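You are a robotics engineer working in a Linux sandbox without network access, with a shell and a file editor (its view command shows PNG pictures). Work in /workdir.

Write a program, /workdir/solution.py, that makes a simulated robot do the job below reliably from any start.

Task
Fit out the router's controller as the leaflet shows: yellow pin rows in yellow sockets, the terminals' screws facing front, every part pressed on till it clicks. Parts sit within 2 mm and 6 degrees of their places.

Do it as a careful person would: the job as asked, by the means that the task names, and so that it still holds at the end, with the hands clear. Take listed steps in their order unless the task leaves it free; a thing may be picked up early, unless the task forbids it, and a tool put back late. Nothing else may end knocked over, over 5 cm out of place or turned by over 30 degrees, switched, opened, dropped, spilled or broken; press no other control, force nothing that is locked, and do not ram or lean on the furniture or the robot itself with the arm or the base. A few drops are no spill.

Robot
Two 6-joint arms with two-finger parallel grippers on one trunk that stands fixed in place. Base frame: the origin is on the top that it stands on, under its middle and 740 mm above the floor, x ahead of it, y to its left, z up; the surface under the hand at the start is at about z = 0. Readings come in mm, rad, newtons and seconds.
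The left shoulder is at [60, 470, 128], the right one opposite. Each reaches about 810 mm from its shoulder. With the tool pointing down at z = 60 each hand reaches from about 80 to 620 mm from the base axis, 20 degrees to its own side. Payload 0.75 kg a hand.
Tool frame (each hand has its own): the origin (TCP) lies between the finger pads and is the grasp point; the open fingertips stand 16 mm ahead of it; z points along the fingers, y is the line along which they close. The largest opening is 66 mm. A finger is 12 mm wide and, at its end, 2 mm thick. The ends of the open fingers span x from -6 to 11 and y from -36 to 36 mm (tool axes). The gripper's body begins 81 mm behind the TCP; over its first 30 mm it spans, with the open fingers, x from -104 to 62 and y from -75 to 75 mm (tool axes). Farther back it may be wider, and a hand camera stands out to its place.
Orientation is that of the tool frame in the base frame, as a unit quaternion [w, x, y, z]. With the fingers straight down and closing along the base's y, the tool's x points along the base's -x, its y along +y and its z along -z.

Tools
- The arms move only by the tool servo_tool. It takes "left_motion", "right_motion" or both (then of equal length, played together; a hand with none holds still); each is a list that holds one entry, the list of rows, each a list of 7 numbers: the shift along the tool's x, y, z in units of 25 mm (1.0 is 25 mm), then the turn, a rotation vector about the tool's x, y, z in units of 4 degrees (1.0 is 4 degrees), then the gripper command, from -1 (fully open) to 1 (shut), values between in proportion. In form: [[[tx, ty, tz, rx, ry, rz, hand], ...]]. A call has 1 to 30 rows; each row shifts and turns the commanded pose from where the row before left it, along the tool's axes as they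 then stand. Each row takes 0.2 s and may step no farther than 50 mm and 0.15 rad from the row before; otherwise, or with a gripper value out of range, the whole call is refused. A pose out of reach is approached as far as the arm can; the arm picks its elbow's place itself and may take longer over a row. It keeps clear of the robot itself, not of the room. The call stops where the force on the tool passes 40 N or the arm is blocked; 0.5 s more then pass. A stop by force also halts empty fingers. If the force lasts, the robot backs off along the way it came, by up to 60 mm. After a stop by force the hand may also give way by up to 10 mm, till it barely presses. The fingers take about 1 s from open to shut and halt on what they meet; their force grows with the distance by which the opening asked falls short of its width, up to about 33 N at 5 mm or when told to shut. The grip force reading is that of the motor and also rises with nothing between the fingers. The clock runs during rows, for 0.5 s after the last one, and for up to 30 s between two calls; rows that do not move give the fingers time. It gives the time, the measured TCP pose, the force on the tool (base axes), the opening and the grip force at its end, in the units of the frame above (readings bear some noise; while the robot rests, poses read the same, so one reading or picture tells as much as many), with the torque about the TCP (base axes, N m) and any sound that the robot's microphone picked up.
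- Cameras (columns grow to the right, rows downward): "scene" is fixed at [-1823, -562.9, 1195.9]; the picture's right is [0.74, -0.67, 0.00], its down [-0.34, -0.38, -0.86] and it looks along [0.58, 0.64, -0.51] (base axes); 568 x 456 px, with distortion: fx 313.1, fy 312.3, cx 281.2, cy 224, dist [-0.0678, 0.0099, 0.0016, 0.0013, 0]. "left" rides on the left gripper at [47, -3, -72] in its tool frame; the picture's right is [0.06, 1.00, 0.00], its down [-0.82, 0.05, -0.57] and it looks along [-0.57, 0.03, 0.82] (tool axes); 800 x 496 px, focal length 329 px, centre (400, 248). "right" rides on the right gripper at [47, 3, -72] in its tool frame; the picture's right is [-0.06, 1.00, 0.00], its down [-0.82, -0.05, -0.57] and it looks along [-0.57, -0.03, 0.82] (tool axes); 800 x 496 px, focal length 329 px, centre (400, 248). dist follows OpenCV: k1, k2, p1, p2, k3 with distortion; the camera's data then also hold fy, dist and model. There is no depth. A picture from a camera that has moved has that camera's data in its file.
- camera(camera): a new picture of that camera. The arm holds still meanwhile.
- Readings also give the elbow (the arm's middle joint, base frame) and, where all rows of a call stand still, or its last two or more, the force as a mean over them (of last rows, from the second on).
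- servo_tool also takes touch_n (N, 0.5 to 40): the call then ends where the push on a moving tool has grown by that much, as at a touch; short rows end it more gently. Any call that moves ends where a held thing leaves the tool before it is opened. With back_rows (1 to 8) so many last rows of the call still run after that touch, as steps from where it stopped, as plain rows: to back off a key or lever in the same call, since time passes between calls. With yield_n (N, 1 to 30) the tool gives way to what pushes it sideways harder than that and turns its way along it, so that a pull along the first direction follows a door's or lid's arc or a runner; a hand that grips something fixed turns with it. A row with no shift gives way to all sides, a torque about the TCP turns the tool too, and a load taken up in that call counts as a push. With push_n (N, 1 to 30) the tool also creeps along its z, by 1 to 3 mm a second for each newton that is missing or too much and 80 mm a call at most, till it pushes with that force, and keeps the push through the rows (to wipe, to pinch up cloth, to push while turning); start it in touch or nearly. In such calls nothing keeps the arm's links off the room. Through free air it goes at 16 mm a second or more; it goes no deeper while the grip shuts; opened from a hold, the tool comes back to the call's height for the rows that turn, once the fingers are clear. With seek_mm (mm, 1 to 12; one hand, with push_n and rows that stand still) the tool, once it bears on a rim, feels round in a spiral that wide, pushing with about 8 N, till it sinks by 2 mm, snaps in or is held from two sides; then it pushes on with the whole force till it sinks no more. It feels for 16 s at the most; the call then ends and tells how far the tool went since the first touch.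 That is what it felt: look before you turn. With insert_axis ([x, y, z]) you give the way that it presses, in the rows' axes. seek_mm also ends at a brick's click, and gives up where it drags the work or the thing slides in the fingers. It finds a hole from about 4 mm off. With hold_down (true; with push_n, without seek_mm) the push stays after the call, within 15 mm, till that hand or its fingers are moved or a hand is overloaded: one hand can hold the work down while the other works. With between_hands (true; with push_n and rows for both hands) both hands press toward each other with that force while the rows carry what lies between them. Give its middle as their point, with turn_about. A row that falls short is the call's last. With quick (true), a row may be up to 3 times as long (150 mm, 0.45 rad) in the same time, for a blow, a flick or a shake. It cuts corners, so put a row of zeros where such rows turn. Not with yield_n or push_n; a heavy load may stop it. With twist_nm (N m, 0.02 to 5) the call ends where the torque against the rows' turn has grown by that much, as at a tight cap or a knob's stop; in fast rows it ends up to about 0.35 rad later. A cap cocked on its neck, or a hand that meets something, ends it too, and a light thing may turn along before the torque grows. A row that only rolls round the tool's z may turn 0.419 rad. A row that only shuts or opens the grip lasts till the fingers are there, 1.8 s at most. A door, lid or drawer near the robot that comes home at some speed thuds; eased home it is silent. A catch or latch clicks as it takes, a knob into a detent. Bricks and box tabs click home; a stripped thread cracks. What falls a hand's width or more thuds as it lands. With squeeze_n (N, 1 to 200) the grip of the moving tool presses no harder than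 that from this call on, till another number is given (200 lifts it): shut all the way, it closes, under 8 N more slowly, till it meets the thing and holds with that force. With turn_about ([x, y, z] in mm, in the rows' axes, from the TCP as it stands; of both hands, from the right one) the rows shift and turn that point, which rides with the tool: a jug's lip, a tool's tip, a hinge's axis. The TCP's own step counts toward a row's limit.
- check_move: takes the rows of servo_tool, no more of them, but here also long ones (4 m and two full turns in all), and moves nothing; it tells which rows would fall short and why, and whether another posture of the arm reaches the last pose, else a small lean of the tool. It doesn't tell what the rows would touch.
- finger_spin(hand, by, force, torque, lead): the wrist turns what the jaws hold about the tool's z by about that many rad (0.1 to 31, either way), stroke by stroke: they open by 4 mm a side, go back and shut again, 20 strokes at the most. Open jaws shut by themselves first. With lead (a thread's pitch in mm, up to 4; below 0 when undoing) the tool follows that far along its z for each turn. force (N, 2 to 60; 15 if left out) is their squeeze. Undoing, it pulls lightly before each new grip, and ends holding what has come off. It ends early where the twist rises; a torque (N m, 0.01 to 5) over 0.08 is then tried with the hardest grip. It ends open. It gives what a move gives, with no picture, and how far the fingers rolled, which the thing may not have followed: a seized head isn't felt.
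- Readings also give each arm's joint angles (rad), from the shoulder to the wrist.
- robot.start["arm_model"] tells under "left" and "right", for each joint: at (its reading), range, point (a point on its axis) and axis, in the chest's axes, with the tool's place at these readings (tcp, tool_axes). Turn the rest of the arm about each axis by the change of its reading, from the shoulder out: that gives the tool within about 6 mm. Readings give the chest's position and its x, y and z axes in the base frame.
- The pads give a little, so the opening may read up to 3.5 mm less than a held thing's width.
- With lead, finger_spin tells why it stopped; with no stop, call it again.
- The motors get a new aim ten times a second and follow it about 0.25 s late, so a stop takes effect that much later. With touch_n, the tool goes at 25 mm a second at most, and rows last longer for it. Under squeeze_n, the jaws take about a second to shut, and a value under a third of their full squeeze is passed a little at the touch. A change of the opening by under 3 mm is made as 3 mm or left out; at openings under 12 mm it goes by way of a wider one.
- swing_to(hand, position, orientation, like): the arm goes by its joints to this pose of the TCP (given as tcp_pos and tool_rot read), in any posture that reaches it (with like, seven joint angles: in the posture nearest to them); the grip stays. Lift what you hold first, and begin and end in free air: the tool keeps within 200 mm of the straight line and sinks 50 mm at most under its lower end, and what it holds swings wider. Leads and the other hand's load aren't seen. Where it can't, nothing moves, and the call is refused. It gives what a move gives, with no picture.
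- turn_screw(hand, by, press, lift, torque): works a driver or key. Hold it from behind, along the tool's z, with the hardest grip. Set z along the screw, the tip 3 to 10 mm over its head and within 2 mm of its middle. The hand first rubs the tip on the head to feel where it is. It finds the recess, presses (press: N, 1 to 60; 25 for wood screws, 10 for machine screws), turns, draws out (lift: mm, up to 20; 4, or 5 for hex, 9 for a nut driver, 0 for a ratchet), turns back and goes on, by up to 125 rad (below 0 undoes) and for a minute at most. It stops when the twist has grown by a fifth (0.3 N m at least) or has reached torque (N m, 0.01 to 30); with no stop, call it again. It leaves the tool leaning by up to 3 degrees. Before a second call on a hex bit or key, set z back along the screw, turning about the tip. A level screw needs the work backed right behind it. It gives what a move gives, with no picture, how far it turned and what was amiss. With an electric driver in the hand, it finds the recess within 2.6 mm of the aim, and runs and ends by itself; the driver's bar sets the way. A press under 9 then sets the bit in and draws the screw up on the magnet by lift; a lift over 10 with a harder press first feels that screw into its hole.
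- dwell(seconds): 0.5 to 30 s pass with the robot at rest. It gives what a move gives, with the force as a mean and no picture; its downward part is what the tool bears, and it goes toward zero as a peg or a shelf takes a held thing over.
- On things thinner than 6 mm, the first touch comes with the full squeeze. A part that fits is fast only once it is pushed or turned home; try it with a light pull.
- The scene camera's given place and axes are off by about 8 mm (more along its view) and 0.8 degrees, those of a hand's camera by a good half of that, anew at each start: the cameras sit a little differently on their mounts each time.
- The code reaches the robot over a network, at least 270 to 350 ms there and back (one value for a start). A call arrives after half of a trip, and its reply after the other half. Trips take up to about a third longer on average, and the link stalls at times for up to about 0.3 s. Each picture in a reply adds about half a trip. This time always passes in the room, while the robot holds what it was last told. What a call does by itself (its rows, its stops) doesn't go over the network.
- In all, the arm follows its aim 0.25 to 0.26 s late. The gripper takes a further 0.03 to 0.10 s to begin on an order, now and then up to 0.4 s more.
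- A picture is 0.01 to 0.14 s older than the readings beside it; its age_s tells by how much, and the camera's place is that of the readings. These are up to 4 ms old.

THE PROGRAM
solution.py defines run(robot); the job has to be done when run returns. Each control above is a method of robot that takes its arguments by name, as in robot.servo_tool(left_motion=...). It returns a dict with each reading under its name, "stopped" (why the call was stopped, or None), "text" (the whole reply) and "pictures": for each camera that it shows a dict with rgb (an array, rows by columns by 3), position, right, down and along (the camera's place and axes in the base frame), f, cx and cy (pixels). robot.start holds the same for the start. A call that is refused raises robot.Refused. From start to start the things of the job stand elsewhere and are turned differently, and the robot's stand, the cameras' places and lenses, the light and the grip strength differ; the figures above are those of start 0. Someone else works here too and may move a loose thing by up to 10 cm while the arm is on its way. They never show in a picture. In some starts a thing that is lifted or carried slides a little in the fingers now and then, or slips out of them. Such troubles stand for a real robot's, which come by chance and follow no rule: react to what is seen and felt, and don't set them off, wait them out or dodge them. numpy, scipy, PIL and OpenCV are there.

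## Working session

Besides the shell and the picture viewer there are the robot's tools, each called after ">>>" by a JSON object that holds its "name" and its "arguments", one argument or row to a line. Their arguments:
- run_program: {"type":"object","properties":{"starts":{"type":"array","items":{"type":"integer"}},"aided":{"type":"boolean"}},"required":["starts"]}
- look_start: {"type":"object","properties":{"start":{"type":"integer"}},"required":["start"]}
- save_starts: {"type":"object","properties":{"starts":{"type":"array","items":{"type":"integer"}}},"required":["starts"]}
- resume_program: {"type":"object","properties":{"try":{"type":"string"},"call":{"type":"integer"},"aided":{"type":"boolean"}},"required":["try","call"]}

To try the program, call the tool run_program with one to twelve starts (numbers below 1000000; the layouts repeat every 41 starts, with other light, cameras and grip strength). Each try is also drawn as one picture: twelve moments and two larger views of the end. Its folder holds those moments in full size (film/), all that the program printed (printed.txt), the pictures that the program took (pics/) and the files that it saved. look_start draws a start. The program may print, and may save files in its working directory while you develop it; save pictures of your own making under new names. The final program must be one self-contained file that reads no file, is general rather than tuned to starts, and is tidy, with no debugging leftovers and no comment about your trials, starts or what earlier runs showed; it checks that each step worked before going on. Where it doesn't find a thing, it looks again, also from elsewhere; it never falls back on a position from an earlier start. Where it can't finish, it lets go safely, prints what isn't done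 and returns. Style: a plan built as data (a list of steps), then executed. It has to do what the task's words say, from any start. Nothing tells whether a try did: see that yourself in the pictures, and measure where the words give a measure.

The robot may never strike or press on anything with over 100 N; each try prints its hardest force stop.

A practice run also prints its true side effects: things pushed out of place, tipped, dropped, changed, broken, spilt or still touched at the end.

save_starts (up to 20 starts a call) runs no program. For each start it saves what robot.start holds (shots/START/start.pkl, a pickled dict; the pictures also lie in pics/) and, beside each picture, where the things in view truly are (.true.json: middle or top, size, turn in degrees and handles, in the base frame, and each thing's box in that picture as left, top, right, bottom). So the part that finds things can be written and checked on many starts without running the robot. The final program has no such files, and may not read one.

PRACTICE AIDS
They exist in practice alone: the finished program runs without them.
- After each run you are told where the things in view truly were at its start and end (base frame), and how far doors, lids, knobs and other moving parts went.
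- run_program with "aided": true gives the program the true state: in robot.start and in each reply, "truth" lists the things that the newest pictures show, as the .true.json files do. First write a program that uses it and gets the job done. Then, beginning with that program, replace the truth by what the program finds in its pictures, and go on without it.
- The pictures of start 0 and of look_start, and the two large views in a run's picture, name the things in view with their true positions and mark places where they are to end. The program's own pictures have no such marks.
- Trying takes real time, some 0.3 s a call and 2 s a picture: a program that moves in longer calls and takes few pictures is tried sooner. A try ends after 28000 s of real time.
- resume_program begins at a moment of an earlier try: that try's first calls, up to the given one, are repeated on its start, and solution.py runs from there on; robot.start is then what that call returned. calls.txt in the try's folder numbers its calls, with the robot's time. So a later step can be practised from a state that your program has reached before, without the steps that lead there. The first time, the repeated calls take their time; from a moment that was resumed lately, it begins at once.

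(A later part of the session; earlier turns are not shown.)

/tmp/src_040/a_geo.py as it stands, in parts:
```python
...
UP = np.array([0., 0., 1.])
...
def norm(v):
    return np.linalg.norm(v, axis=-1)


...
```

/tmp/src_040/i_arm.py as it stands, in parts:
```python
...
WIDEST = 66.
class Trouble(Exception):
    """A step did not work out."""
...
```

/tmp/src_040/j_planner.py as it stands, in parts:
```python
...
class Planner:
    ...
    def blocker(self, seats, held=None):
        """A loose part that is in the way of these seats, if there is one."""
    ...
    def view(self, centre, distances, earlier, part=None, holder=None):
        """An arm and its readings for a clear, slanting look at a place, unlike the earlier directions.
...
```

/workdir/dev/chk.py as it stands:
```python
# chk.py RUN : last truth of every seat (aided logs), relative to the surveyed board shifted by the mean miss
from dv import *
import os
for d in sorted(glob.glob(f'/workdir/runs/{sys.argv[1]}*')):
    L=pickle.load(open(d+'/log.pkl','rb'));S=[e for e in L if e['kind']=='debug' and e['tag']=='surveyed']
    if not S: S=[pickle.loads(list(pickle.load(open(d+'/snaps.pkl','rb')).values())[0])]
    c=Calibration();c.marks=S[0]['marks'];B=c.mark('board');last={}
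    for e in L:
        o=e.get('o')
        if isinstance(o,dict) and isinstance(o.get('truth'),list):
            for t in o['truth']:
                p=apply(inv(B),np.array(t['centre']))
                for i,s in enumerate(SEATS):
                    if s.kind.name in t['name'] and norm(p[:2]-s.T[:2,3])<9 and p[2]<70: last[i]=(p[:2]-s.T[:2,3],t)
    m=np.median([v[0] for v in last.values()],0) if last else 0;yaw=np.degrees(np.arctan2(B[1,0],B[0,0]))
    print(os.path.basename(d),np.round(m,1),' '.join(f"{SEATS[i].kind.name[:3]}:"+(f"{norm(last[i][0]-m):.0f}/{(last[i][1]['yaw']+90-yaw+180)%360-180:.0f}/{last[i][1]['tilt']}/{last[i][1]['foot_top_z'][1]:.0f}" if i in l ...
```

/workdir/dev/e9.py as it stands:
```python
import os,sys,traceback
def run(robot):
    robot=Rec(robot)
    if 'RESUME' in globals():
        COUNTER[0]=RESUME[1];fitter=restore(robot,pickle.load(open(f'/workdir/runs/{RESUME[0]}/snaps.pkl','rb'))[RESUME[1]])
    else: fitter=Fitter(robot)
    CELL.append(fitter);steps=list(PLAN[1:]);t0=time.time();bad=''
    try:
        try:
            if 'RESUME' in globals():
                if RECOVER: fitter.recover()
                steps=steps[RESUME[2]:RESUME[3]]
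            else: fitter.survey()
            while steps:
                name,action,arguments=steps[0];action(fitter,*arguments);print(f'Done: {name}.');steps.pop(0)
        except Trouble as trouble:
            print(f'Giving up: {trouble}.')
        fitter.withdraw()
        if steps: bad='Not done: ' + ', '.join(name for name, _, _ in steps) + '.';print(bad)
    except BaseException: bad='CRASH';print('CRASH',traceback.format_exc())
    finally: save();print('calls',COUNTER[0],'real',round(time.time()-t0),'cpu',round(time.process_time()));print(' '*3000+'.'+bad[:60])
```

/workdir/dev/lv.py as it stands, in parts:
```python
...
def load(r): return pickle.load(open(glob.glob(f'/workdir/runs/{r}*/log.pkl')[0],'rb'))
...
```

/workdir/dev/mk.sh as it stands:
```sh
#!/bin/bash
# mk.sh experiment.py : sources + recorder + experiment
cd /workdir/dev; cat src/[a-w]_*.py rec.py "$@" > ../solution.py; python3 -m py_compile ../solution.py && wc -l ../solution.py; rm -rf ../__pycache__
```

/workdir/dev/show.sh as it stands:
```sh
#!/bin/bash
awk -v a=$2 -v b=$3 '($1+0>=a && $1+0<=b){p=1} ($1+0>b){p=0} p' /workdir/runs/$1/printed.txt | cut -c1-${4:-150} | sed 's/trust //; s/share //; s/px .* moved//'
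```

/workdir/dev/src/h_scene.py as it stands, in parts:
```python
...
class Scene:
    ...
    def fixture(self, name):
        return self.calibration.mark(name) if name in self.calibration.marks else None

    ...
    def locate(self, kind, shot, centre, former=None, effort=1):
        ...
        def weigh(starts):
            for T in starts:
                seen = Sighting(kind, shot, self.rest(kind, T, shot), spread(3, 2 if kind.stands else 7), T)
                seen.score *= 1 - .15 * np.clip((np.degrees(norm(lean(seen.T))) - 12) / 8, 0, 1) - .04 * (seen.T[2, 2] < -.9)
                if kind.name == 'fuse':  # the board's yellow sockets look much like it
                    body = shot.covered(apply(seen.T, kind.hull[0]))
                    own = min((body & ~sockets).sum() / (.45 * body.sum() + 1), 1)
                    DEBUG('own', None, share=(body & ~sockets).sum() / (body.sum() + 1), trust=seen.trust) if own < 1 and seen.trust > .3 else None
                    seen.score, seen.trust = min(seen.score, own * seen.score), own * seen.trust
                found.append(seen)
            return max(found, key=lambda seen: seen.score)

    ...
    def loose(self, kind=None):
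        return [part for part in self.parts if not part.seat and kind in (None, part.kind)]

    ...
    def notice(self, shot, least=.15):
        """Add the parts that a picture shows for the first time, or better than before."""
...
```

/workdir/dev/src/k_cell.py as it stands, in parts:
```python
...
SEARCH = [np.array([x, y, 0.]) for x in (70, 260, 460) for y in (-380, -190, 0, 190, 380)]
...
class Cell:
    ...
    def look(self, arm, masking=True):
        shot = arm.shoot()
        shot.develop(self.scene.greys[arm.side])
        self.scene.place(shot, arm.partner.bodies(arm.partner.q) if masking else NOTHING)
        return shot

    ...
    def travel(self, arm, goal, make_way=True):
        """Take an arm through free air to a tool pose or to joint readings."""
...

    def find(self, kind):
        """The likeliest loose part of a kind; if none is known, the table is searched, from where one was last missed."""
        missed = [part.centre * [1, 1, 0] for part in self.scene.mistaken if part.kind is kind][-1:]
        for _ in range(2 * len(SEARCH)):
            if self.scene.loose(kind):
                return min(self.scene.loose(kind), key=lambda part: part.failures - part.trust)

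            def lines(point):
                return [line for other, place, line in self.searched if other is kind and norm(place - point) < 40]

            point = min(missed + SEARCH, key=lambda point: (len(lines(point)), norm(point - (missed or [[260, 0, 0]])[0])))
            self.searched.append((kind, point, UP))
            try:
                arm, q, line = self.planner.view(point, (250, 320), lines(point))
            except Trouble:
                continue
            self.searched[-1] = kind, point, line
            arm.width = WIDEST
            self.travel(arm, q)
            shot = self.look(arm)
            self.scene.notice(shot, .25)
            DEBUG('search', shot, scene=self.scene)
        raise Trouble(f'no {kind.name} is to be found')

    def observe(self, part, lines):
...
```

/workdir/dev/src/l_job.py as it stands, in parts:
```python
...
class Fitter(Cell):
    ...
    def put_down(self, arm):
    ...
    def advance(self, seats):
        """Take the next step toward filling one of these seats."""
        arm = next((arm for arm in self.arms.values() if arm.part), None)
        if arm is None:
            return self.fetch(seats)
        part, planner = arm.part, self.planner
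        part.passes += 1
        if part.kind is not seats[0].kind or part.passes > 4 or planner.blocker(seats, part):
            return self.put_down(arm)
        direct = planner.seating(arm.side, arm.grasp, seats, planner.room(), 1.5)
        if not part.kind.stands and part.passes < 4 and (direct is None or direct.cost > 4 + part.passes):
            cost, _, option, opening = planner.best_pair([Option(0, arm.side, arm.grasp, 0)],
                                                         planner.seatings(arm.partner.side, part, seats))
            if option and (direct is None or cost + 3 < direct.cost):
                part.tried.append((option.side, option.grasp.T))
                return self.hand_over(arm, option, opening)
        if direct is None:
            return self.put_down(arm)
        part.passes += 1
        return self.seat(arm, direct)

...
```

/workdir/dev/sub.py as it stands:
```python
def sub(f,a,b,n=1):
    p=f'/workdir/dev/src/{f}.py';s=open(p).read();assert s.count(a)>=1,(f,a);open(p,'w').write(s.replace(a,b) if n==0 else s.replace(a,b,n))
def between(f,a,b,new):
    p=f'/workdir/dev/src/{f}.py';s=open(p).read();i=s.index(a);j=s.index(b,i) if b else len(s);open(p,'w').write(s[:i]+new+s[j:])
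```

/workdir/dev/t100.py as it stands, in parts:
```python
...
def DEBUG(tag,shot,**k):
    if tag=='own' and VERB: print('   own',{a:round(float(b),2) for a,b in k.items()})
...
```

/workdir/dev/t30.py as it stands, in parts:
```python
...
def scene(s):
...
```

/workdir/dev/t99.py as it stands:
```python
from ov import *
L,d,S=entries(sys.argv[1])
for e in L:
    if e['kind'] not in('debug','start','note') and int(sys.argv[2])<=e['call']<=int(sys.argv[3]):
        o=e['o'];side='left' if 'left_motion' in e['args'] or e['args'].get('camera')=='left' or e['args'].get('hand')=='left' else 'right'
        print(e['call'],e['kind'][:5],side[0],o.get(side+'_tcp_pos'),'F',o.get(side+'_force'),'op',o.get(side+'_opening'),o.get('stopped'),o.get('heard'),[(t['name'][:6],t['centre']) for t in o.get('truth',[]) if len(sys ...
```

```bash
cd /workdir/dev; export OMP_NUM_THREADS=1 OPENBLAS_NUM_THREADS=1; cat > ed_tmp.py <<'EOF'
from sub import *
sub('k_cell', '''    def find(self, kind):
        """The likeliest loose part of a kind; if none is known, the table is searched, from where one was last missed."""
        missed = [part.centre * [1, 1, 0] for part in self.scene.mistaken if part.kind is kind][-1:]
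        for _ in range(2 * len(SEARCH)):
            if self.scene.loose(kind):
                return min(self.scene.loose(kind), key=lambda part: part.failures - part.trust)

            def lines(point):
                return [line for other, place, line in self.searched if other is kind and norm(place - point) < 40]

            point = min(missed + SEARCH, key=lambda point: (len(lines(point)), norm(point - (missed or [[260, 0, 0]])[0])))
            self.searched.append((kind, point, UP))
            try:
                arm, q, line = self.planner.view(point, (250, 320), lines(point))
            except Trouble:
                continue
            self.searched[-1] = kind, point, line
            arm.width = WIDEST
            self.travel(arm, q)
            shot = self.look(arm)
            self.scene.notice(shot, .25)
            DEBUG('search', shot, scene=self.scene)
        raise Trouble(f'no {kind.name} is to be found')
''', '''    def scanned(self, kind, point):
        """The directions from which a place has been looked at for the sake of one kind of part."""
        return [line for other, place, line in self.searched if other is kind and norm(place - point) < 40]

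    def scan(self, kind, point, least):
        """Look for parts around a point, from a new direction."""
        try:
            arm, q, line = self.planner.view(point, (250, 320), self.scanned(kind, point))
        except Trouble:
            return self.searched.append((kind, point, UP))
        self.searched.append((kind, point, line))
        arm.width = WIDEST
        self.travel(arm, q)
        shot = self.look(arm)
        self.scene.notice(shot, least)
        DEBUG('search', shot, scene=self.scene)

    def find(self, kind):
        """The likeliest loose part of a kind; if none is known, the table is searched, from where one was last missed."""
        missed = [part.centre * [1, 1, 0] for part in self.scene.mistaken if part.kind is kind][-1:]
        origin = (missed or [[260, 0, 0]])[0]
        for _ in range(2 * len(SEARCH)):
            if self.scene.loose(kind):
                return min(self.scene.loose(kind), key=lambda part: part.failures - part.trust)
            self.scan(kind, min(missed + SEARCH, key=lambda at: (len(self.scanned(kind, at)), norm(at - origin))), .25)
        raise Trouble(f'no {kind.name} is to be found')
''')
sub('l_job', '''        if part.kind is not seats[0].kind or part.passes > 4 or planner.blocker(seats, part):
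            return self.put_down(arm)
''', '''        if part.kind is not seats[0].kind or planner.blocker(seats, part):
            return self.put_down(arm)
        if part.passes > 4:  # something that has gone unnoticed may be in the way
            self.put_down(arm)
            return self.scan(part.kind, self.scene.fixture('board')[:3, 3], .42)
''')
sub('h_scene', """                    DEBUG('own', None, share=(body & ~sockets).sum() / (body.sum() + 1), trust=seen.trust) if own < 1 and seen.trust > .3 else None
""", "")
EOF
python3 ed_tmp.py; ./mk.sh e9.py; cat s.sh
```

```text
2382 ../solution.py
#!/bin/bash
python3 chk.py $1; python3 sm.py $1 | sed -E 's/ \[[a-z]{3} -?[0-9.]+ [0-3]\]//g; s/ !calls.*//; s/ ok / /g; s/\[-?[0-9]+,-?[0-9]+,-?[0-9]+\]\/[0-9]+//' | grep -v -E '^[0-9]+ [a-z]+ [lr] ([0-9]+pass )?[0-9]+seat (g[0-6] F[0-9]+|[0-9]+tamp g0 F[0-9]+) *$' | tr '\n' ';' | sed 's/;==/\n==/g'; echo
```

>>> {"name": "run_program", "arguments": {
  "starts": [31,68,69,70,72,67],
  "aided": true
}}

```text
start 31: the program ran to its end; ended at 2089 s after 961 calls; force stops 8, the hardest at 46 N; side effects: none; picture: runs/042_start31/film.png
truly, at the start (base frame, mm): stepper driver middle [416.0, -26.0, 11.0], turned -48.0 degrees; stepper driver middle [362.0, 12.0, 11.0], turned -111.0 degrees; processor module middle [284.0, -58.0, 19.0], turned -22.0 degrees; motor terminal middle [320.0, 153.0, 21.0], turned -119.0 degrees; motor terminal middle [254.0, 90.0, 21.0], turned -87.0 degrees; motor terminal middle [326.0, 99.0, 21.0], turned -122.0 degrees; cover middle [305.0, -363.0, 8.0], turned -130.0 degrees; fan middle [399.0, -186.0, 14.0], turned 100.0 degrees; controller leaflet middle [551.0, -156.0, 133.0], turned -92.0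 degrees
truly, at the end (base frame, mm): stepper driver middle [301.0, -146.0, 23.0], turned -90.0 degrees; processor module middle [262.0, -91.0, 20.0], turned -89.0 degrees; relay middle [262.0, -34.0, 24.0], turned 90.0 degrees; motor terminal middle [217.0, -120.0, 22.0], turned -90.0 degrees; motor terminal middle [217.0, -32.0, 22.0], turned -90.0 degrees; motor terminal middle [217.0, -76.0, 22.0], turned -90.0 degrees; power terminal middle [217.0, -166.0, 22.0], turned -89.0 degrees; cover middle [283.0, -100.0, 50.0], turned -90.0 degrees; fan middle [283.0, -100.0, 59.0], turned 91.0 degrees; speed knob middle [262.0, -174.0, 55.0], turned 25.0 degrees; stop pin middle [280.0, -658.0, 26.0], turned -90.0 degrees; rest button middle [225.0, -658.0, 21.0], turned -90.0 degrees; heel post middle [335.0, -680.0, 31.0], turned -90.0 degrees; controller leaflet middle [551.0, -156.0, 133.0], turned -92.0 degrees; stop pin middle [280.0, -710.0, 26.0], turned -90.0 degrees; rest button middle [225.0, -710.0, 21.0], turned -90.0 degrees
                                                                                                                                                                                                                                                                                                                                                                                                                                                                                                                                                                                                                                                                                                                                                                                                                                                                                                                                                                                                                                                                                                                                                                                                                                                                                                                                                                                            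                                                                                                                                                                                                                                                                                                                                                                                                                                                                                                                                                                                                                                                                                                                                                                                                                                                                                                                                                                                                                                                                                                                                                                                                      .

start 68: the program ran to its end; ended at 1391 s after 580 calls; force stops 0; side effects: none; picture: runs/042_start68/film.png
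truly, at the start (base frame, mm): stepper driver middle [373.0, 122.0, 17.0], turned -40.0 degrees; stepper driver middle [331.0, -70.0, 17.0], turned -112.0 degrees; stepper driver middle [335.0, 16.0, 17.0], turned -74.0 degrees; relay middle [288.0, -3.0, 18.0], turned 27.0 degrees; fuse middle [323.0, 96.0, 12.0], turned 98.0 degrees; motor terminal middle [312.0, 212.0, 21.0], turned -52.0 degrees; motor terminal middle [353.0, 167.0, 16.0], turned -26.0 degrees; motor terminal middle [309.0, 135.0, 21.0], turned -104.0 degrees; cover middle [108.0, -153.0, 8.0], turned -94.0 degrees; fan middle [331.0, -215.0, 14.0], turned -80.0 degrees; speed knob middle [376.0, -392.0, 9.0], turned -21.0 degrees; controller leaflet middle [593.0, 38.0, 133.0], turned -97.0 degrees
truly, at the end (base frame, mm): processor module middle [312.0, -41.0, 20.0], turned -89.0 degrees; relay middle [312.0, 16.0, 24.0], turned 90.0 degrees; fuse middle [312.0, -92.0, 22.0], turned -89.0 degrees; motor terminal middle [267.0, -26.0, 22.0], turned -90.0 degrees; motor terminal middle [267.0, 18.0, 22.0], turned -90.0 degrees; motor terminal middle [267.0, -70.0, 22.0], turned -89.0 degrees; power terminal middle [267.0, -116.0, 22.0], turned -90.0 degrees; cover middle [333.0, -50.0, 50.0], turned -90.0 degrees; fan middle [333.0, -50.0, 60.0], turned -90.0 degrees; speed knob middle [312.0, -124.0, 55.0], turned -39.0 degrees; rest button middle [275.0, -608.0, 21.0], turned -90.0 degrees; stop pin middle [330.0, -608.0, 26.0], turned -90.0 degrees; heel post middle [385.0, -630.0, 31.0], turned -90.0 degrees; rest button middle [275.0, -660.0, 21.0], turned -90.0 degrees; stop pin middle [330.0, -660.0, 26.0], turned -90.0 degrees; heel post middle [385.0, -690.0, 31.0], turned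 -90.0 degrees
                                                                                                                                                                                                                                                                                                                                                                                                                                                                                                                                                                                                                                                                                                                                                                                                                                                                                                                                                                                                                                                                                                                                                                                                                                                                                                                                                                                                                                                                                                                                                                                                                                                                                                                                                                                                                                                                                                                                                                                                                                                                                                                                                                                                                                                                                                                                                                                                                                                                                 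                                                                                                                 .

start 69: the program ran to its end; ended at 1834 s after 771 calls; force stops 0; side effects: none; picture: runs/042_start69/film.png
truly, at the start (base frame, mm): stepper driver middle [236.0, 155.0, 17.0], turned -54.0 degrees; stepper driver middle [382.0, 344.0, 11.0], turned -34.0 degrees; stepper driver middle [300.0, -72.0, 17.0], turned 72.0 degrees; relay middle [271.0, -18.0, 18.0], turned -4.0 degrees; motor terminal middle [273.0, 228.0, 21.0], turned -113.0 degrees; motor terminal middle [247.0, 277.0, 21.0], turned -64.0 degrees; motor terminal middle [310.0, 195.0, 21.0], turned -91.0 degrees; cover middle [227.0, -231.0, 8.0], turned 176.0 degrees; speed knob middle [372.0, -224.0, 9.0], turned 11.0 degrees; controller leaflet middle [527.0, -54.0, 133.0], turned -96.0 degrees
truly, at the end (base frame, mm): motor terminal middle [217.0, 68.0, 22.0], turned -89.0 degrees; motor terminal middle [217.0, 24.0, 22.0], turned -90.0 degrees; cover middle [283.0, 0.0, 50.0], turned -90.0 degrees; fan middle [283.0, 0.0, 60.0], turned -179.0 degrees; speed knob middle [262.0, -74.0, 55.0], turned -29.0 degrees; stop pin middle [280.0, -558.0, 26.0], turned -90.0 degrees; rest button middle [225.0, -558.0, 21.0], turned -90.0 degrees; heel post middle [335.0, -580.0, 31.0], turned -90.0 degrees; stop pin middle [280.0, -610.0, 26.0], turned -90.0 degrees; rest button middle [225.0, -610.0, 21.0], turned -90.0 degrees; heel post middle [335.0, -640.0, 31.0], turned -90.0 degrees; stop pin middle [280.0, -662.0, 26.0], turned -90.0 degrees; rest button middle [225.0, -662.0, 21.0], turned -90.0 degrees
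                                                                                                                                                                                                                                                                                                                                                                                                                                                                                                                                                                                                                                                                                                                                                                                                                                                                                                                                                                                                                                                                                                                                                                                                                                                                                                                                                                                                                                                                                                                                                                                                                                                                                                                                                                                                                                                                                                                                                                                                                                                                                                                                                                                                                                                                                                                                                                                                                                                                                                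                                                                                                  .

start 70: the program ran to its end; ended at 1368 s after 614 calls; force stops 2, the hardest at 42 N; side effects: none; picture: runs/042_start70/film.png
truly, at the start (base frame, mm): stepper driver middle [372.0, 117.0, 17.0], turned -36.0 degrees; stepper driver middle [281.0, 129.0, 17.0], turned -94.0 degrees; stepper driver middle [214.0, 14.0, 11.0], turned 52.0 degrees; processor module middle [481.0, 307.0, 8.0], turned 141.0 degrees; fuse middle [247.0, -13.0, 8.0], turned -35.0 degrees; motor terminal middle [310.0, 324.0, 21.0], turned -61.0 degrees; motor terminal middle [313.0, 245.0, 21.0], turned -106.0 degrees; motor terminal middle [263.0, 252.0, 21.0], turned -87.0 degrees; power terminal middle [248.0, 198.0, 16.0], turned 0.0 degrees; cover middle [183.0, -288.0, 8.0], turned -157.0 degrees; fan middle [172.0, 145.0, 14.0], turned -88.0 degrees; heel post middle [385.0, -530.0, 31.0], turned -90.0 degrees; stop pin middle [330.0, -560.0, 26.0], turned -90.0 degrees; heel post middle [385.0, -590.0, 31.0], turned -90.0 degrees; stop pin middle [330.0, -612.0, 26.0], turned -90.0 degrees; clamping leaflet middle [584.0, -810.0, 133.0], turned -90.0 degrees
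truly, at the end (base frame, mm): fuse middle [312.0, 9.0, 21.0], turned 90.0 degrees; motor terminal middle [267.0, 30.0, 22.0], turned -90.0 degrees; motor terminal middle [267.0, 74.0, 22.0], turned -88.0 degrees; cover middle [333.0, 50.0, 50.0], turned -90.0 degrees; fan middle [333.0, 50.0, 59.0], turned -89.0 degrees; speed knob middle [312.0, -24.0, 55.0], turned -31.0 degrees; rest button middle [275.0, -508.0, 21.0], turned -90.0 degrees; stop pin middle [330.0, -508.0, 26.0], turned -90.0 degrees; heel post middle [385.0, -530.0, 31.0], turned -90.0 degrees; rest button middle [275.0, -560.0, 21.0], turned -90.0 degrees; stop pin middle [330.0, -560.0, 26.0], turned -90.0 degrees; heel post middle [385.0, -590.0, 31.0], turned -90.0 degrees; rest button middle [275.0, -612.0, 21.0], turned -90.0 degrees; stop pin middle [330.0, -612.0, 26.0], turned -90.0 degrees
                                                                                                                                                                                                                                                                                                                                                                                                                                                                                                                                                                                                                                                                                                                                                                                                                                                                                                                                                                                                                                                                                                                                                                                                                                                                                                                                                                                                                                                                                                                                                                       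                                                                                                                                                                                                                                                                                                                                                                                                                                                                                                                                                                                                                                                                                                                                                                                                                                                                                                                                                                                                                           .

start 72: the program ran to its end; ended at 1500 s after 649 calls; force stops 0; side effects: none; picture: runs/042_start72/film.png
truly, at the start (base frame, mm): stepper driver middle [416.0, -26.0, 11.0], turned -48.0 degrees; stepper driver middle [227.0, 30.0, 11.0], turned -89.0 degrees; stepper driver middle [362.0, 12.0, 11.0], turned -111.0 degrees; processor module middle [284.0, -58.0, 19.0], turned -22.0 degrees; fuse middle [254.0, 190.0, 12.0], turned 87.0 degrees; motor terminal middle [320.0, 153.0, 21.0], turned -119.0 degrees; motor terminal middle [254.0, 90.0, 21.0], turned -87.0 degrees; motor terminal middle [326.0, 99.0, 21.0], turned -122.0 degrees; cover middle [305.0, -363.0, 8.0], turned -130.0 degrees; fan middle [399.0, -186.0, 14.0], turned 100.0 degrees;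 controller leaflet middle [551.0, -156.0, 133.0], turned -92.0 degrees
truly, at the end (base frame, mm): stepper driver middle [300.0, -146.0, 24.0], turned -90.0 degrees; processor module middle [262.0, -92.0, 21.0], turned -90.0 degrees; relay middle [261.0, -34.0, 24.0], turned 90.0 degrees; motor terminal middle [217.0, -32.0, 22.0], turned -90.0 degrees; motor terminal middle [217.0, -120.0, 22.0], turned -89.0 degrees; motor terminal middle [217.0, -76.0, 22.0], turned -89.0 degrees; power terminal middle [217.0, -166.0, 22.0], turned -90.0 degrees; cover middle [283.0, -100.0, 50.0], turned -90.0 degrees; fan middle [283.0, -100.0, 60.0], turned 91.0 degrees; speed knob middle [262.0, -174.0, 55.0], turned -15.0 degrees; stop pin middle [280.0, -658.0, 26.0], turned -90.0 degrees; rest button middle [225.0, -658.0, 21.0], turned -90.0 degrees; heel post middle [335.0, -680.0, 31.0], turned -90.0 degrees; controller leaflet middle [551.0, -156.0, 133.0], turned -92.0 degrees; stop pin middle [280.0, -710.0, 26.0], turned -90.0 degrees; rest button middle [225.0, -710.0, 21.0], turned -90.0 degrees
                                                                                                                                                                                                                                                                                                                                                                                                                                                                                                                                                                                                                                                                                                                                                                                                                                                                                                                                                                                                                                                                                                                                                                                                                                                                                                                            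                                                                                                                                                                                                                                                                                                                                                                                                                                                                                                                                                                                                                                                                                                                                                                                                                                                                                                                                                                                                                                                                                                                                                                                                                                                                      .

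start 67: the program ran to its end; ended at 1360 s after 615 calls; force stops 0; side effects: none; picture: runs/042_start67/film.png
truly, at the start (base frame, mm): stepper driver middle [290.0, -11.0, 17.0], turned 167.0 degrees; stepper driver middle [393.0, -69.0, 11.0], turned -97.0 degrees; relay middle [293.0, -99.0, 18.0], turned 157.0 degrees; motor terminal middle [372.0, 182.0, 21.0], turned -70.0 degrees; motor terminal middle [354.0, 132.0, 21.0], turned -101.0 degrees; motor terminal middle [302.0, 151.0, 21.0], turned -56.0 degrees; power terminal middle [293.0, 107.0, 16.0], turned -140.0 degrees; cover middle [261.0, -368.0, 8.0], turned 35.0 degrees; fan middle [440.0, 42.0, 14.0], turned -28.0 degrees; speed knob middle [402.0, -203.0, 9.0], turned -141.0 degrees; controller leaflet middle [599.0, -112.0, 133.0], turned -85.0 degrees
truly, at the end (base frame, mm): stepper driver middle [351.0, -50.0, 23.0], turned -89.0 degrees; motor terminal middle [267.0, -26.0, 22.0], turned -89.0 degrees; motor terminal middle [267.0, -70.0, 22.0], turned -89.0 degrees; motor terminal middle [267.0, 18.0, 22.0], turned -89.0 degrees; power terminal middle [267.0, -116.0, 22.0], turned -90.0 degrees; cover middle [333.0, -50.0, 50.0], turned -90.0 degrees; fan middle [333.0, -50.0, 60.0], turned -89.0 degrees; speed knob middle [312.0, -124.0, 55.0], turned 160.0 degrees; rest button middle [275.0, -608.0, 21.0], turned -90.0 degrees; stop pin middle [330.0, -608.0, 26.0], turned -90.0 degrees; heel post middle [385.0, -630.0, 31.0], turned -90.0 degrees; rest button middle [275.0, -660.0, 21.0], turned -90.0 degrees; stop pin middle [330.0, -660.0, 26.0], turned -90.0 degrees; heel post middle [385.0, -690.0, 31.0], turned -90.0 degrees; rest button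 middle [275.0, -712.0, 21.0], turned -90.0 degrees; stop pin middle [330.0, -712.0, 26.0], turned -90.0 degrees
                                                                                                                                                                                                                                                                                                                                                                                                                                                                                                                                                                                                                                                                                                                                                                                                                                                                                                                                                                                                                                                                                                                                                                                                                                                                                                                                                                                                                                                                                                                                                                                                                                                                                                                                                                                                                                                                                                                                                                                                                                                                                                                                                                                                                                                                                                                                                                               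                                                                                                                                                                                                                   .
```

```bash
cd /workdir/dev; export OMP_NUM_THREADS=1 OPENBLAS_NUM_THREADS=1; python3 chk.py 042; python3 sm.py 042 | sed -E 's/ \[[a-z]{3} -?[0-9.]+ [0-3]\]//g; s/ !calls.*//; s/ ok / /g; s/\[-?[0-9]+,-?[0-9]+,-?[0-9]+\]\/[0-9]+//' | grep -v -E '^[0-9]+ [a-z]+ [lr] ([0-9]+pass )?[0-9]+seat (g[0-6] F[0-9]+|[0-9]+tamp g0 F[0-9]+) *$' | cut -c1-220; cat > t101.py <<'EOF'
from ov import *
for run in sys.argv[1:]:
    L=load(run);last=''
    for e in L:
        if e['kind']=='debug' and e['tag'] in('PICK','PASS','SEAT','TAMP','PUT','SHOVE'): last=f"{e['tag']} {e.get('name')} @{e['call']}"
        if e['kind'] not in('debug','start','note') and e['o'].get('stopped'): print(run,e['call'],last,e['o']['stopped'][:90])
EOF
python3 t101.py 042_start31 042_start70 042_start69
```

```text
042_start31 [-0.8  0.2] dri:1/-0/1/35 dri:0/2/1/35 dri:0/-0/1/34 mod:1/1/1/29 rel:0/180/1/36 fus:0/2/0/31 mot:0/-0/0/33 mot:0/-0/0/33 mot:0/-0/0/33 pow:0/1/0/33 cov:0/-0/0/57 fan:0/-179/1/74 kno:0/115/0/64
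042_start67 [ 5.4 -0.2] dri:0/0/1/34 dri:0/1/0/34 dri:0/0/0/34 mod:1/0/1/29 rel:0/-178/2/36 fus:0/1/0/31 mot:0/1/0/33 mot:0/1/0/33 mot:0/1/0/33 pow:0/0/0/33 cov:0/0/0/57 fan:0/1/2/75 kno:0/-110/0/64
042_start68 [-5.6 -6.8] dri:1/-1/0/59 dri:?? dri:?? mod:0/0/1/28 rel:1/179/0/36 fus:?? mot:1/-1/0/33 mot:0/-1/0/33 mot:0/-1/0/47 pow:2/-1/1/42 cov:0/-1/0/67 fan:?? kno:??
042_start69 [-1.2  0.4] dri:0/0/0/34 dri:0/0/1/32 dri:0/0/0/34 mod:1/0/1/28 rel:0/0/3/36 fus:0/-179/0/31 mot:1/1/0/33 mot:0/0/0/33 mot:0/-1/0/33 pow:1/0/0/33 cov:0/0/0/57 fan:0/-89/1/74 kno:1/61/0/64
042_start70 [1.2 0.4] dri:0/2/0/34 dri:0/-0/0/34 dri:0/1/0/34 mod:1/-0/0/28 rel:0/1/0/36 fus:0/180/0/31 mot:0/1/0/33 mot:0/2/0/33 mot:0/-0/0/33 pow:0/-0/0/33 cov:0/-0/0/57 fan:0/1/1/74 kno:0/59/0/64
042_start72 [-0.9 -0.4] dri:0/2/1/34 dri:0/2/1/35 dri:1/-0/1/35 mod:0/-0/3/30 rel:1/180/1/36 fus:0/-178/0/31 mot:0/-0/0/33 mot:0/1/0/33 mot:0/1/0/33 pow:0/-0/0/33 cov:0/-0/0/57 fan:0/-179/0/74 kno:0/75/0/64
== 042_start31
28 module r !what was taken for a module is stuck fast.
41 driver l 52pass 67seat !driver does not go in. 222seat !driver does not go in. 371put ?
381 module r 392put
400 driver l 411pass !driver is not as expected. 420pass 441seat g4 F16 
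== 042_start67
169 module l 177seat g7 F13  [mod 3.4 4]
321 motor l 329seat g3 F19  !motor terminal is not where it was.
379 motor l 387seat g11 F13 
553 fan l 562seat g4 F16  [fan -0.4 4]
== 042_start68
29 driver l 41put
184 module l 192seat g3 F19  [mod -0.2 4]
364 motor l 372seat g7 F16 
521 fan r 529seat g4 F19  [fan 0.7 4]
== 042_start69
28 driver r 37pass !driver is not in hand as expected. !The driver has slipped out of fingers.
108 driver l 116pass 131seat g3 F13  !driver is not where it was.
220 relay l 229put
236 module l 245seat g7 F16  [mod 1.4 4]
285 relay l 296pass !relay is not as expected. 307pass 322seat !relay is not in hand as expected. !While backing off, relay is not in hand as expected. 362put ?
479 power l 487put
583 power l 592pass 607seat g3 F13  [dri -0.3 10] 628tamp
== 042_start70
121 driver r !driver is not as expected.
203 relay l 211pass 225seat 249tamp g0 F28 NOCLICK  !relay has not clicked.
== 042_start72
28 module r !right arm was held up. !The module has slipped out of fingers.
43 module r !right arm was held up. !The module has slipped out of fingers.
57 module r !right arm was held up. !The module has slipped out of fingers.
69 module r !grip on module is not right.
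80 module r 89put
042_start31 35 PICK module @28 stopped in row 1 (right hand): the force on the tool passed its limit at 40 N (the reading
042_start31 91 SEAT driver @67 stopped in row 5 (right hand): the force on the tool passed its limit at 40 N (the reading
042_start31 150 SEAT driver @67 stopped in row 5 (right hand): the force on the tool passed its limit at 40 N (the reading
042_start31 189 SEAT driver @67 stopped in row 5 (right hand): the force on the tool passed its limit at 46 N (the reading
042_start31 216 SEAT driver @67 stopped in row 5 (right hand): the force on the tool passed its limit at 40 N (the reading
042_start31 283 SEAT driver @222 stopped in row 4 (right hand): the force on the tool passed its limit at 43 N (the reading
042_start31 337 SEAT driver @222 stopped in row 5 (right hand): the force on the tool passed its limit at 40 N (the reading
042_start31 365 SEAT driver @222 stopped in row 5 (right hand): the force on the tool passed its limit at 40 N (the reading
042_start70 245 SEAT relay @225 stopped in row 7 (right hand): the force on the tool passed its limit at 40 N (the reading
042_start70 264 TAMP relay @249 stopped in row 5 (left hand): the force on the tool passed its limit at 42 N (the readings
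```

```bash
cd /workdir/dev; export OMP_NUM_THREADS=1 OPENBLAS_NUM_THREADS=1; cat chk.py; ./show.sh 042_start69 615 665 170; python3 t99.py 042_start69 626 650 stepper | cut -c1-230
```

```text
# chk.py RUN : last truth of every seat (aided logs), relative to the surveyed board shifted by the mean miss
from dv import *
import os
for d in sorted(glob.glob(f'/workdir/runs/{sys.argv[1]}*')):
    L=pickle.load(open(d+'/log.pkl','rb'));S=[e for e in L if e['kind']=='debug' and e['tag']=='surveyed']
    if not S: S=[pickle.loads(list(pickle.load(open(d+'/snaps.pkl','rb')).values())[0])]
    c=Calibration();c.marks=S[0]['marks'];B=c.mark('board');last={}
    for e in L:
        o=e.get('o')
        if isinstance(o,dict) and isinstance(o.get('truth'),list):
            for t in o['truth']:
                p=apply(inv(B),np.array(t['centre']))
                for i,s in enumerate(SEATS):
                    if s.kind.name in t['name'] and norm(p[:2]-s.T[:2,3])<9 and p[2]<70: last[i]=(p[:2]-s.T[:2,3],t)
    m=np.median([v[0] for v in last.values()],0) if last else 0;yaw=np.degrees(np.arctan2(B[1,0],B[0,0]))
    print(os.path.basename(d),np.round(m,1),' '.join(f"{SEATS[i].kind.name[:3]}:"+(f"{norm(last[i][0]-m):.0f}/{(last[i][1]['yaw']+90-yaw+180)%360-180:.0f}/{last[i][1]['tilt']}/{last[i][1]['foot_top_z'][1]:.0f}" if i in last else '??') for i in range(len(SEATS))))
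615 board edges 0.8 covered False moved [0.1, -0.4, -0.2, 0.0, -0.1, -0.0]
615 inspect power terminal 0.77 0.89  [0.0, -0.0, 0.0, -0.0, -0.0, -0.0]
615 gauge miss [0.02, -0.49, 5.16] worst 0.5 tilt 0.02
616 pressed force 9 clicks 0 z 45.66
617 pressed force 9 clicks 0 z 45.57
618 pressed force 13 clicks 1 z 44.66
622 SEATED clicked True
623 board edges 0.83 covered False moved [-0.1, -0.5, 0.7, -0.0, 0.1, 0.0]
623 check power terminal 0.87 1.00 moved [0.1, -0.0, -0.2, -0.4, 0.2, 0.4]
623 STANDS power terminal stands [-0.18, -0.15, -0.41]
Done: fit the power terminal.
626 board edges 0.75 covered False moved [-0.0, -0.3, 0.7, 0.0, -0.1, -0.0]
626 check driver 0.52 1.00 moved [-0.7, 0.2, -0.3, -0.2, -9.8, -0.6]
626 STANDS driver stands [-0.31, 9.79, -0.05]
628 board edges 0.79 covered False moved [-0.1, -0.2, 0.6, 0.1, 0.1, -0.0]
628 check driver 0.92 1.00 moved [-0.0, 0.0, -0.5, -1.1, -1.1, 0.1]
628 STANDS driver stands [-0.5, 1.13, -1.11]
628 TAMP driver side left cost 0.02 spot [7.86, -0.61]
631 close_in driver 0.74 1.00 moved [-2.4, -1.4, -0.7, -0.1, 0.0, -0.8]
633 close_in driver 0.78 0.90 moved [0.3, -0.1, -0.5, -0.0, 0.0, 0.0]
636 pressed force 9 clicks 0 z 51.06
637 pressed force 13 clicks 0 z 51.13
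638 pressed force 16 clicks 0 z 51.03
639 pressed force 19 clicks 0 z 50.82
640 pressed force 23 clicks 0 z 50.71
641 pressed force 28 clicks 0 z 50.48
642 pressed force 33 clicks 0 z 50.17
647 board edges 0.75 covered False moved [-0.2, -1.4, 2.1, -0.1, 0.3, 0.0]
647 check driver 0.89 1.00 moved [0.1, 0.0, -2.1, 1.4, -0.4, 0.5]
647 STANDS driver stands [-2.05, 0.44, 1.35]
649 board edges 0.77 covered False moved [-0.2, -1.8, 1.4, -0.0, 0.1, -0.0]
649 check motor terminal 0.89 1.00 moved [-0.1, -0.0, 1.0, 0.2, -2.3, 0.0]
649 STANDS motor terminal stands [1.03, 2.29, 0.21]
651 board edges 0.79 covered False moved [-0.3, -1.5, 2.0, -0.0, 0.2, -0.1]
651 check fuse 0.83 1.00 moved [0.0, -0.0, 0.2, -1.3, -1.4, 0.4]
651 STANDS fuse stands [0.18, -1.39, 1.24]
653 board edges 0.79 covered False moved [-0.0, -2.1, 1.3, 0.1, 0.2, -0.0]
653 check motor terminal 0.88 1.00 moved [-0.0, -0.1, 0.6, -0.6, -1.8, 0.2]
653 STANDS motor terminal stands [0.63, 1.79, -0.55]
657 board edges 0.78 covered False moved [-0.1, -0.5, 0.5, -0.0, 0.1, -0.1]
657 check driver 0.82 1.00 moved [-0.2, 0.1, -0.5, 0.4, -1.0, 0.5]
657 STANDS driver stands [-0.46, 0.96, 0.45]
660 board edges 0.83 covered False moved [-0.5, -0.8, -0.2, -0.0, 0.2, -0.1]
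660 check module 0.79 1.00 moved [-0.1, 0.3, -0.1, -0.2, 0.2, -0.2]
660 STANDS module stands [-0.1, -0.16, -0.15]
663 board edges 0.82 covered False moved [-0.5, -1.8, 1.6, 0.2, 0.5, -0.1]
663 check relay 0.79 1.00 moved [-0.3, -0.1, -0.1, 3.1, -1.3, -0.0]
663 STANDS relay stands [-0.12, -1.25, -3.12]
665 board edges 0.83 covered False moved [-0.1, -1.8, 1.4, 0.1, 0.2, -0.0]
665 check driver 0.86 1.00 moved [0.0, -0.2, -0.4, -0.3, -0.8, -0.4]
665 STANDS driver stands [-0.38, 0.84, -0.24]
626 camer r None F None op None None None [('steppe', [301.0, -46.0, 23.0]), ('steppe', [301.0, 0.0, 23.0]), ('steppe', [301.0, 46.0, 23.0])]
627 servo r [274.7, -9.8, 79.2] F [1.0, -0.3, -1.4] op 66.0 None None [('steppe', [301.0, -46.0, 23.0]), ('steppe', [301.0, 0.0, 23.0]), ('steppe', [301.0, 46.0, 23.0])]
628 camer r None F None op None None None [('steppe', [301.0, -46.0, 23.0]), ('steppe', [301.0, 0.0, 23.0]), ('steppe', [301.0, 46.0, 23.0])]
629 servo r [281.4, -388.0, 268.0] F [-0.1, 1.2, -2.1] op 66.0 None None [('steppe', [301.0, -46.0, 23.0]), ('steppe', [301.0, 0.0, 23.0]), ('steppe', [301.0, 46.0, 23.0])]
630 servo l [309.7, 7.9, 76.1] F [2.7, -4.2, 0.2] op 0.0 None None [('steppe', [301.0, -46.0, 23.0]), ('steppe', [301.0, 0.0, 23.0]), ('steppe', [301.0, 46.0, 23.0])]
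631 camer l None F None op None None None [('steppe', [301.0, -46.0, 23.0]), ('steppe', [301.0, 0.0, 23.0]), ('steppe', [301.0, 46.0, 23.0])]
632 servo l [312.7, 4.9, 54.4] F [2.2, -5.7, 0.0] op 0.0 None None [('steppe', [301.0, -46.0, 23.0]), ('steppe', [301.0, 0.0, 23.0]), ('steppe', [301.0, 46.0, 23.0])]
633 camer l None F None op None None None [('steppe', [301.0, -46.0, 23.0]), ('steppe', [301.0, 0.0, 23.0]), ('steppe', [301.0, 46.0, 23.0])]
634 servo l [313.6, 3.4, 52.6] F [-3.7, 7.3, 0.7] op 0.0 None None [('steppe', [301.0, -46.0, 23.0]), ('steppe', [301.0, 0.0, 23.0]), ('steppe', [301.0, 46.0, 23.0])]
635 servo l [315.5, 2.9, 51.6] F [-4.6, 6.8, 15.7] op 0.0 None None [('steppe', [301.0, -46.0, 23.0]), ('steppe', [302.0, -1.0, 22.0]), ('steppe', [301.0, 46.0, 23.0])]
636 servo l [315.4, 3.2, 51.6] F [2.5, -6.2, 14.0] op 0.0 None None [('steppe', [301.0, -46.0, 23.0]), ('steppe', [302.0, 0.0, 22.0]), ('steppe', [301.0, 46.0, 23.0])]
637 servo l [315.2, 3.7, 51.7] F [-7.4, 11.5, 4.4] op 0.0 None None [('steppe', [301.0, -46.0, 23.0]), ('steppe', [302.0, 0.0, 22.0]), ('steppe', [301.0, 46.0, 23.0])]
638 servo l [315.1, 3.9, 51.6] F [-4.1, 7.2, 6.9] op 0.0 None None [('steppe', [301.0, -46.0, 23.0]), ('steppe', [302.0, 0.0, 22.0]), ('steppe', [301.0, 46.0, 23.0])]
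639 servo l [315.1, 4.0, 51.4] F [-3.1, 4.3, 9.8] op 0.0 None None [('steppe', [301.0, -46.0, 23.0]), ('steppe', [302.0, 0.0, 22.0]), ('steppe', [301.0, 46.0, 23.0])]
640 servo l [314.8, 4.1, 51.3] F [-7.2, 12.2, 5.0] op 0.0 None None [('steppe', [301.0, -46.0, 23.0]), ('steppe', [301.0, 0.0, 22.0]), ('steppe', [301.0, 46.0, 23.0])]
641 servo l [314.6, 3.7, 51.1] F [-7.1, 11.6, 5.9] op 0.0 None None [('steppe', [301.0, -46.0, 23.0]), ('steppe', [301.0, 0.0, 21.0]), ('steppe', [301.0, 46.0, 23.0])]
642 servo l [314.1, 3.6, 50.8] F [-6.3, 9.6, 7.4] op 0.0 None None [('steppe', [301.0, -46.0, 23.0]), ('steppe', [301.0, 0.0, 21.0]), ('steppe', [301.0, 46.0, 23.0])]
643 servo l [314.3, 3.3, 52.5] F [-5.4, 8.8, -2.2] op 0.0 None None [('steppe', [301.0, -46.0, 23.0]), ('steppe', [301.0, 0.0, 21.0]), ('steppe', [301.0, 46.0, 23.0])]
644 servo l [311.2, 4.1, 87.1] F [4.7, -9.4, 1.6] op 0.0 None None [('steppe', [301.0, -46.0, 23.0]), ('steppe', [301.0, 0.0, 21.0]), ('steppe', [301.0, 46.0, 23.0])]
645 servo l [311.6, 4.3, 87.2] F [1.5, -2.6, -0.5] op 20.0 None None [('steppe', [301.0, -46.0, 23.0]), ('steppe', [301.0, 0.0, 21.0]), ('steppe', [301.0, 46.0, 23.0])]
646 servo l [285.2, 3.5, 76.2] F [-0.6, 3.4, -2.7] op 66.0 None None [('steppe', [301.0, -46.0, 23.0]), ('steppe', [301.0, 0.0, 21.0]), ('steppe', [301.0, 46.0, 23.0])]
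647 camer l None F None op None None None [('steppe', [301.0, -46.0, 23.0]), ('steppe', [301.0, 0.0, 21.0]), ('steppe', [301.0, 46.0, 23.0])]
648 servo l [200.4, 35.2, 73.1] F [2.6, -7.7, 0.9] op 66.0 None None [('steppe', [301.0, -46.0, 23.0]), ('steppe', [301.0, 0.0, 21.0]), ('steppe', [301.0, 46.0, 23.0])]
649 camer l None F None op None None None [('steppe', [301.0, -46.0, 23.0]), ('steppe', [301.0, 0.0, 21.0]), ('steppe', [301.0, 46.0, 23.0])]
650 servo l [246.6, -23.6, 72.9] F [0.7, -1.6, 0.7] op 66.0 None None [('steppe', [301.0, -46.0, 23.0]), ('steppe', [301.0, 0.0, 21.0]), ('steppe', [301.0, 46.0, 23.0])]
```

```bash
cd /workdir/dev; export OMP_NUM_THREADS=1 OPENBLAS_NUM_THREADS=1; ./show.sh 042_start70 225 300 150; python3 t99.py 042_start31 32 38 module | cut -c1-330; grep -m1 surveyed ../runs/042_start68/printed.txt | cut -c1-400
```

```text
225 inspect relay 0.79 0.93  [-0.2, -0.2, 1.2, 0.3, -0.4, 0.6]
225 SEAT relay side right cost 2.8 y 66.0 opening 29.8 tool [-0.2, -1.9, 34.0, -111.3, 110.0, 29.6]
227 board edges 0.76 covered False moved [-0.7, 1.1, 1.7, -0.5, 0.2, 0.1]
227 inspect relay 0.45 0.93  [-0.0, 0.0, -0.0, 0.0, 0.0, 0.0]
227 gauge miss [0.37, -0.69, 29.99] worst 0.82 tilt 0.19
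229 board edges 0.72 covered False moved [-0.0, 0.4, 0.2, -0.1, -0.0, 0.1]
229 inspect relay 0.40 0.93  [0.0, 0.0, 0.0, 0.0, 0.0, 0.0]
229 gauge miss [0.38, 0.74, 14.93] worst 0.86 tilt 0.07
232 board edges 0.72 covered False moved [0.0, 0.2, -0.3, 0.2, 0.1, -0.0]
232 inspect relay 0.36 0.93  [-0.0, 0.0, -0.0, 0.0, -0.0, 0.0]
232 gauge miss [0.06, 0.55, 4.92] worst 0.56 tilt 0.09
233 pressed force 9 clicks 0 z 48.19
234 pressed force 9 clicks 0 z 47.9
235 pressed force 13 clicks 0 z 47.82
236 pressed force 16 clicks 0 z 47.78
237 pressed force 19 clicks 0 z 47.69
238 pressed force 23 clicks 0 z 47.58
240 board edges 0.68 covered False moved [0.1, 0.1, -0.0, 0.2, 0.1, -0.0]
240 inspect relay 0.32 0.93  [-0.0, 0.0, -0.0, 0.0, -0.0, 0.0]
240 gauge miss [0.55, 1.03, 1.14] worst 1.46 tilt 0.41
241 pressed force 23 clicks 0 z 47.54
242 pressed force 23 clicks 0 z 47.85
243 pressed force 28 clicks 0 z 47.48
244 pressed force 33 clicks 0 z 47.35
246 board edges 0.67 covered False moved [-0.2, 0.2, -0.1, 0.3, -0.0, -0.1]
246 inspect relay 0.49 0.91  [-1.9, 0.2, -0.7, -0.2, -1.7, -0.0]
246 gauge miss [-0.03, 1.68, 0.97] worst 2.03 tilt 0.14
249 TAMP relay side left cost 0.0 spot [0.0, 0.0]
253 close_in relay 0.93 1.00 moved [0.1, -4.4, 1.8, 0.0, 0.0, -1.3]
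255 close_in relay 0.87 0.80 moved [0.0, -0.1, -0.1, -0.0, 0.0, 0.0]
258 pressed force 9 clicks 0 z 50.46
259 pressed force 13 clicks 0 z 50.47
260 pressed force 16 clicks 0 z 50.47
261 pressed force 19 clicks 0 z 50.47
262 pressed force 23 clicks 0 z 50.39
263 pressed force 28 clicks 0 z 50.45
267 SEATED clicked False
269 board edges 0.79 covered False moved [-0.3, -0.2, 1.1, 0.1, -0.4, -0.0]
269 check relay 0.30 1.00 moved [-0.3, 0.3, -5.1, -14.2, -3.3, 1.5]
Backing off: the relay has not clicked.
271 board edges 0.81 covered False moved [-0.2, -0.2, 1.0, 0.2, -0.3, -0.0]
271 check relay 0.24 1.00 moved [-0.3, 0.4, -5.1, -12.7, -3.2, 0.9]
273 examine relay 0.80 1.00 moved [0.4, 4.8, -1.2, 0.6, 0.1, -179.1]
273 PICK relay side left cost 0.2 at [311.0, 120.0, 23.0] tilt 0.0 width 19.7 opening 33.7 lean 0.0
275 close_in relay 0.95 1.00 moved [0.7, -0.6, -1.2, 0.0, -0.0, 0.1]
277 close_in relay 0.94 1.00 moved [0.2, -0.4, -0.1, -0.0, -0.0, -0.2]
279 gripped opening 18.8 width 19.7 miss [0.03, 0.0, -0.74]
281 inspect relay 0.70 0.87  [0.1, -0.2, 0.7, -0.2, 0.6, 0.0]
281 SEAT relay side left cost 0.0 y 66.0 opening 33.8 tool [2.4, 0.2, 29.5, -0.0, 179.5, -0.2]
283 board edges 0.76 covered False moved [0.2, -0.5, 0.9, 0.1, 0.1, 0.1]
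283 inspect relay 0.69 0.87  [-0.0, -0.0, 0.0, 0.0, 0.0, -0.0]
283 gauge miss [-0.82, 0.73, 28.0] worst 1.13 tilt 0.08
285 board edges 0.78 covered False moved [0.2, -0.0, -0.0, -0.0, -0.0, 0.0]
285 inspect relay 0.66 0.87  [-0.0, -0.0, -0.0, -0.0, 0.0, -0.0]
285 gauge miss [-0.61, -0.27, 13.15] worst 0.67 tilt 0.02
288 board edges 0.78 covered False moved [-0.1, 0.1, -0.1, -0.0, -0.0, -0.0]
288 inspect relay 0.64 0.87  [-0.0, -0.0, -0.0, -0.0, 0.0, -0.0]
288 gauge miss [0.18, -0.31, 6.33] worst 0.39 tilt 0.05
289 pressed force 9 clicks 0 z 48.7
290 pressed force 13 clicks 0 z 48.21
291 pressed force 16 clicks 0 z 46.59
292 pressed force 16 clicks 0 z 46.34
293 pressed force 19 clicks 1 z 43.04
297 SEATED clicked True
298 board edges 0.79 covered False moved [0.2, -0.1, 0.8, 0.1, 0.2, 0.1]
298 check relay 0.91 1.00 moved [-0.5, -0.1, 0.2, -0.4, -0.6, 0.5]
298 STANDS relay stands [0.24, 0.58, -0.37]
Done: fit the relay.
32 camer r None F None op None None None [('proces', [284.0, -58.0, 19.0])]
33 servo r [286.6, -57.2, 40.6] F [1.8, 3.9, 0.4] op 27.1 None None [('proces', [284.0, -58.0, 19.0])]
34 servo r [287.0, -56.4, 40.7] F [0.2, -1.9, 0.9] op 12.6 None None [('proces', [284.0, -58.0, 20.0])]
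35 servo r [288.5, -61.0, 41.0] F [0.5, -2.5, 1.5] op 16.0 stopped in row 1 (right hand): the force on the tool passed its limit at 40 N (the readings are from after the stop); the commanded pose is now the measured one None [('proces', [284.0, -63.0, 20.0])]
36 servo r [288.3, -60.6, 40.9] F [0.2, -0.4, 1.2] op 25.8 None None [('proces', [284.0, -64.0, 20.0])]
37 servo r [286.7, -55.3, 76.5] F [0.1, 1.8, -0.2] op 25.8 None None [('proces', [284.0, -64.0, 20.0])]
38 swing r [286.7, -55.2, 76.6] F [-1.1, -2.0, -2.2] op 25.8 None None [('proces', [284.0, -64.0, 20.0])]
26 surveyed board [ 3.2276e+02 -4.2370e+01  2.0000e-02] mot[355,175,15]0.87 mot[315,219,21]0.87 dri[339,25,20]0.80 dri[337,-62,17]0.72 mod[95,327,8]0.88 dri[379,129,18]0.71 pow[276,152,20]0.70 fus[325,105,15]0.93 rel[293,3,17]0.74 mot[314,139,20]0.87 mod[380,-375,21]0.56 kno[387,-382,11]0.93 fan[340,-207,11]0.96 cov[116,-149,6]0.97
```

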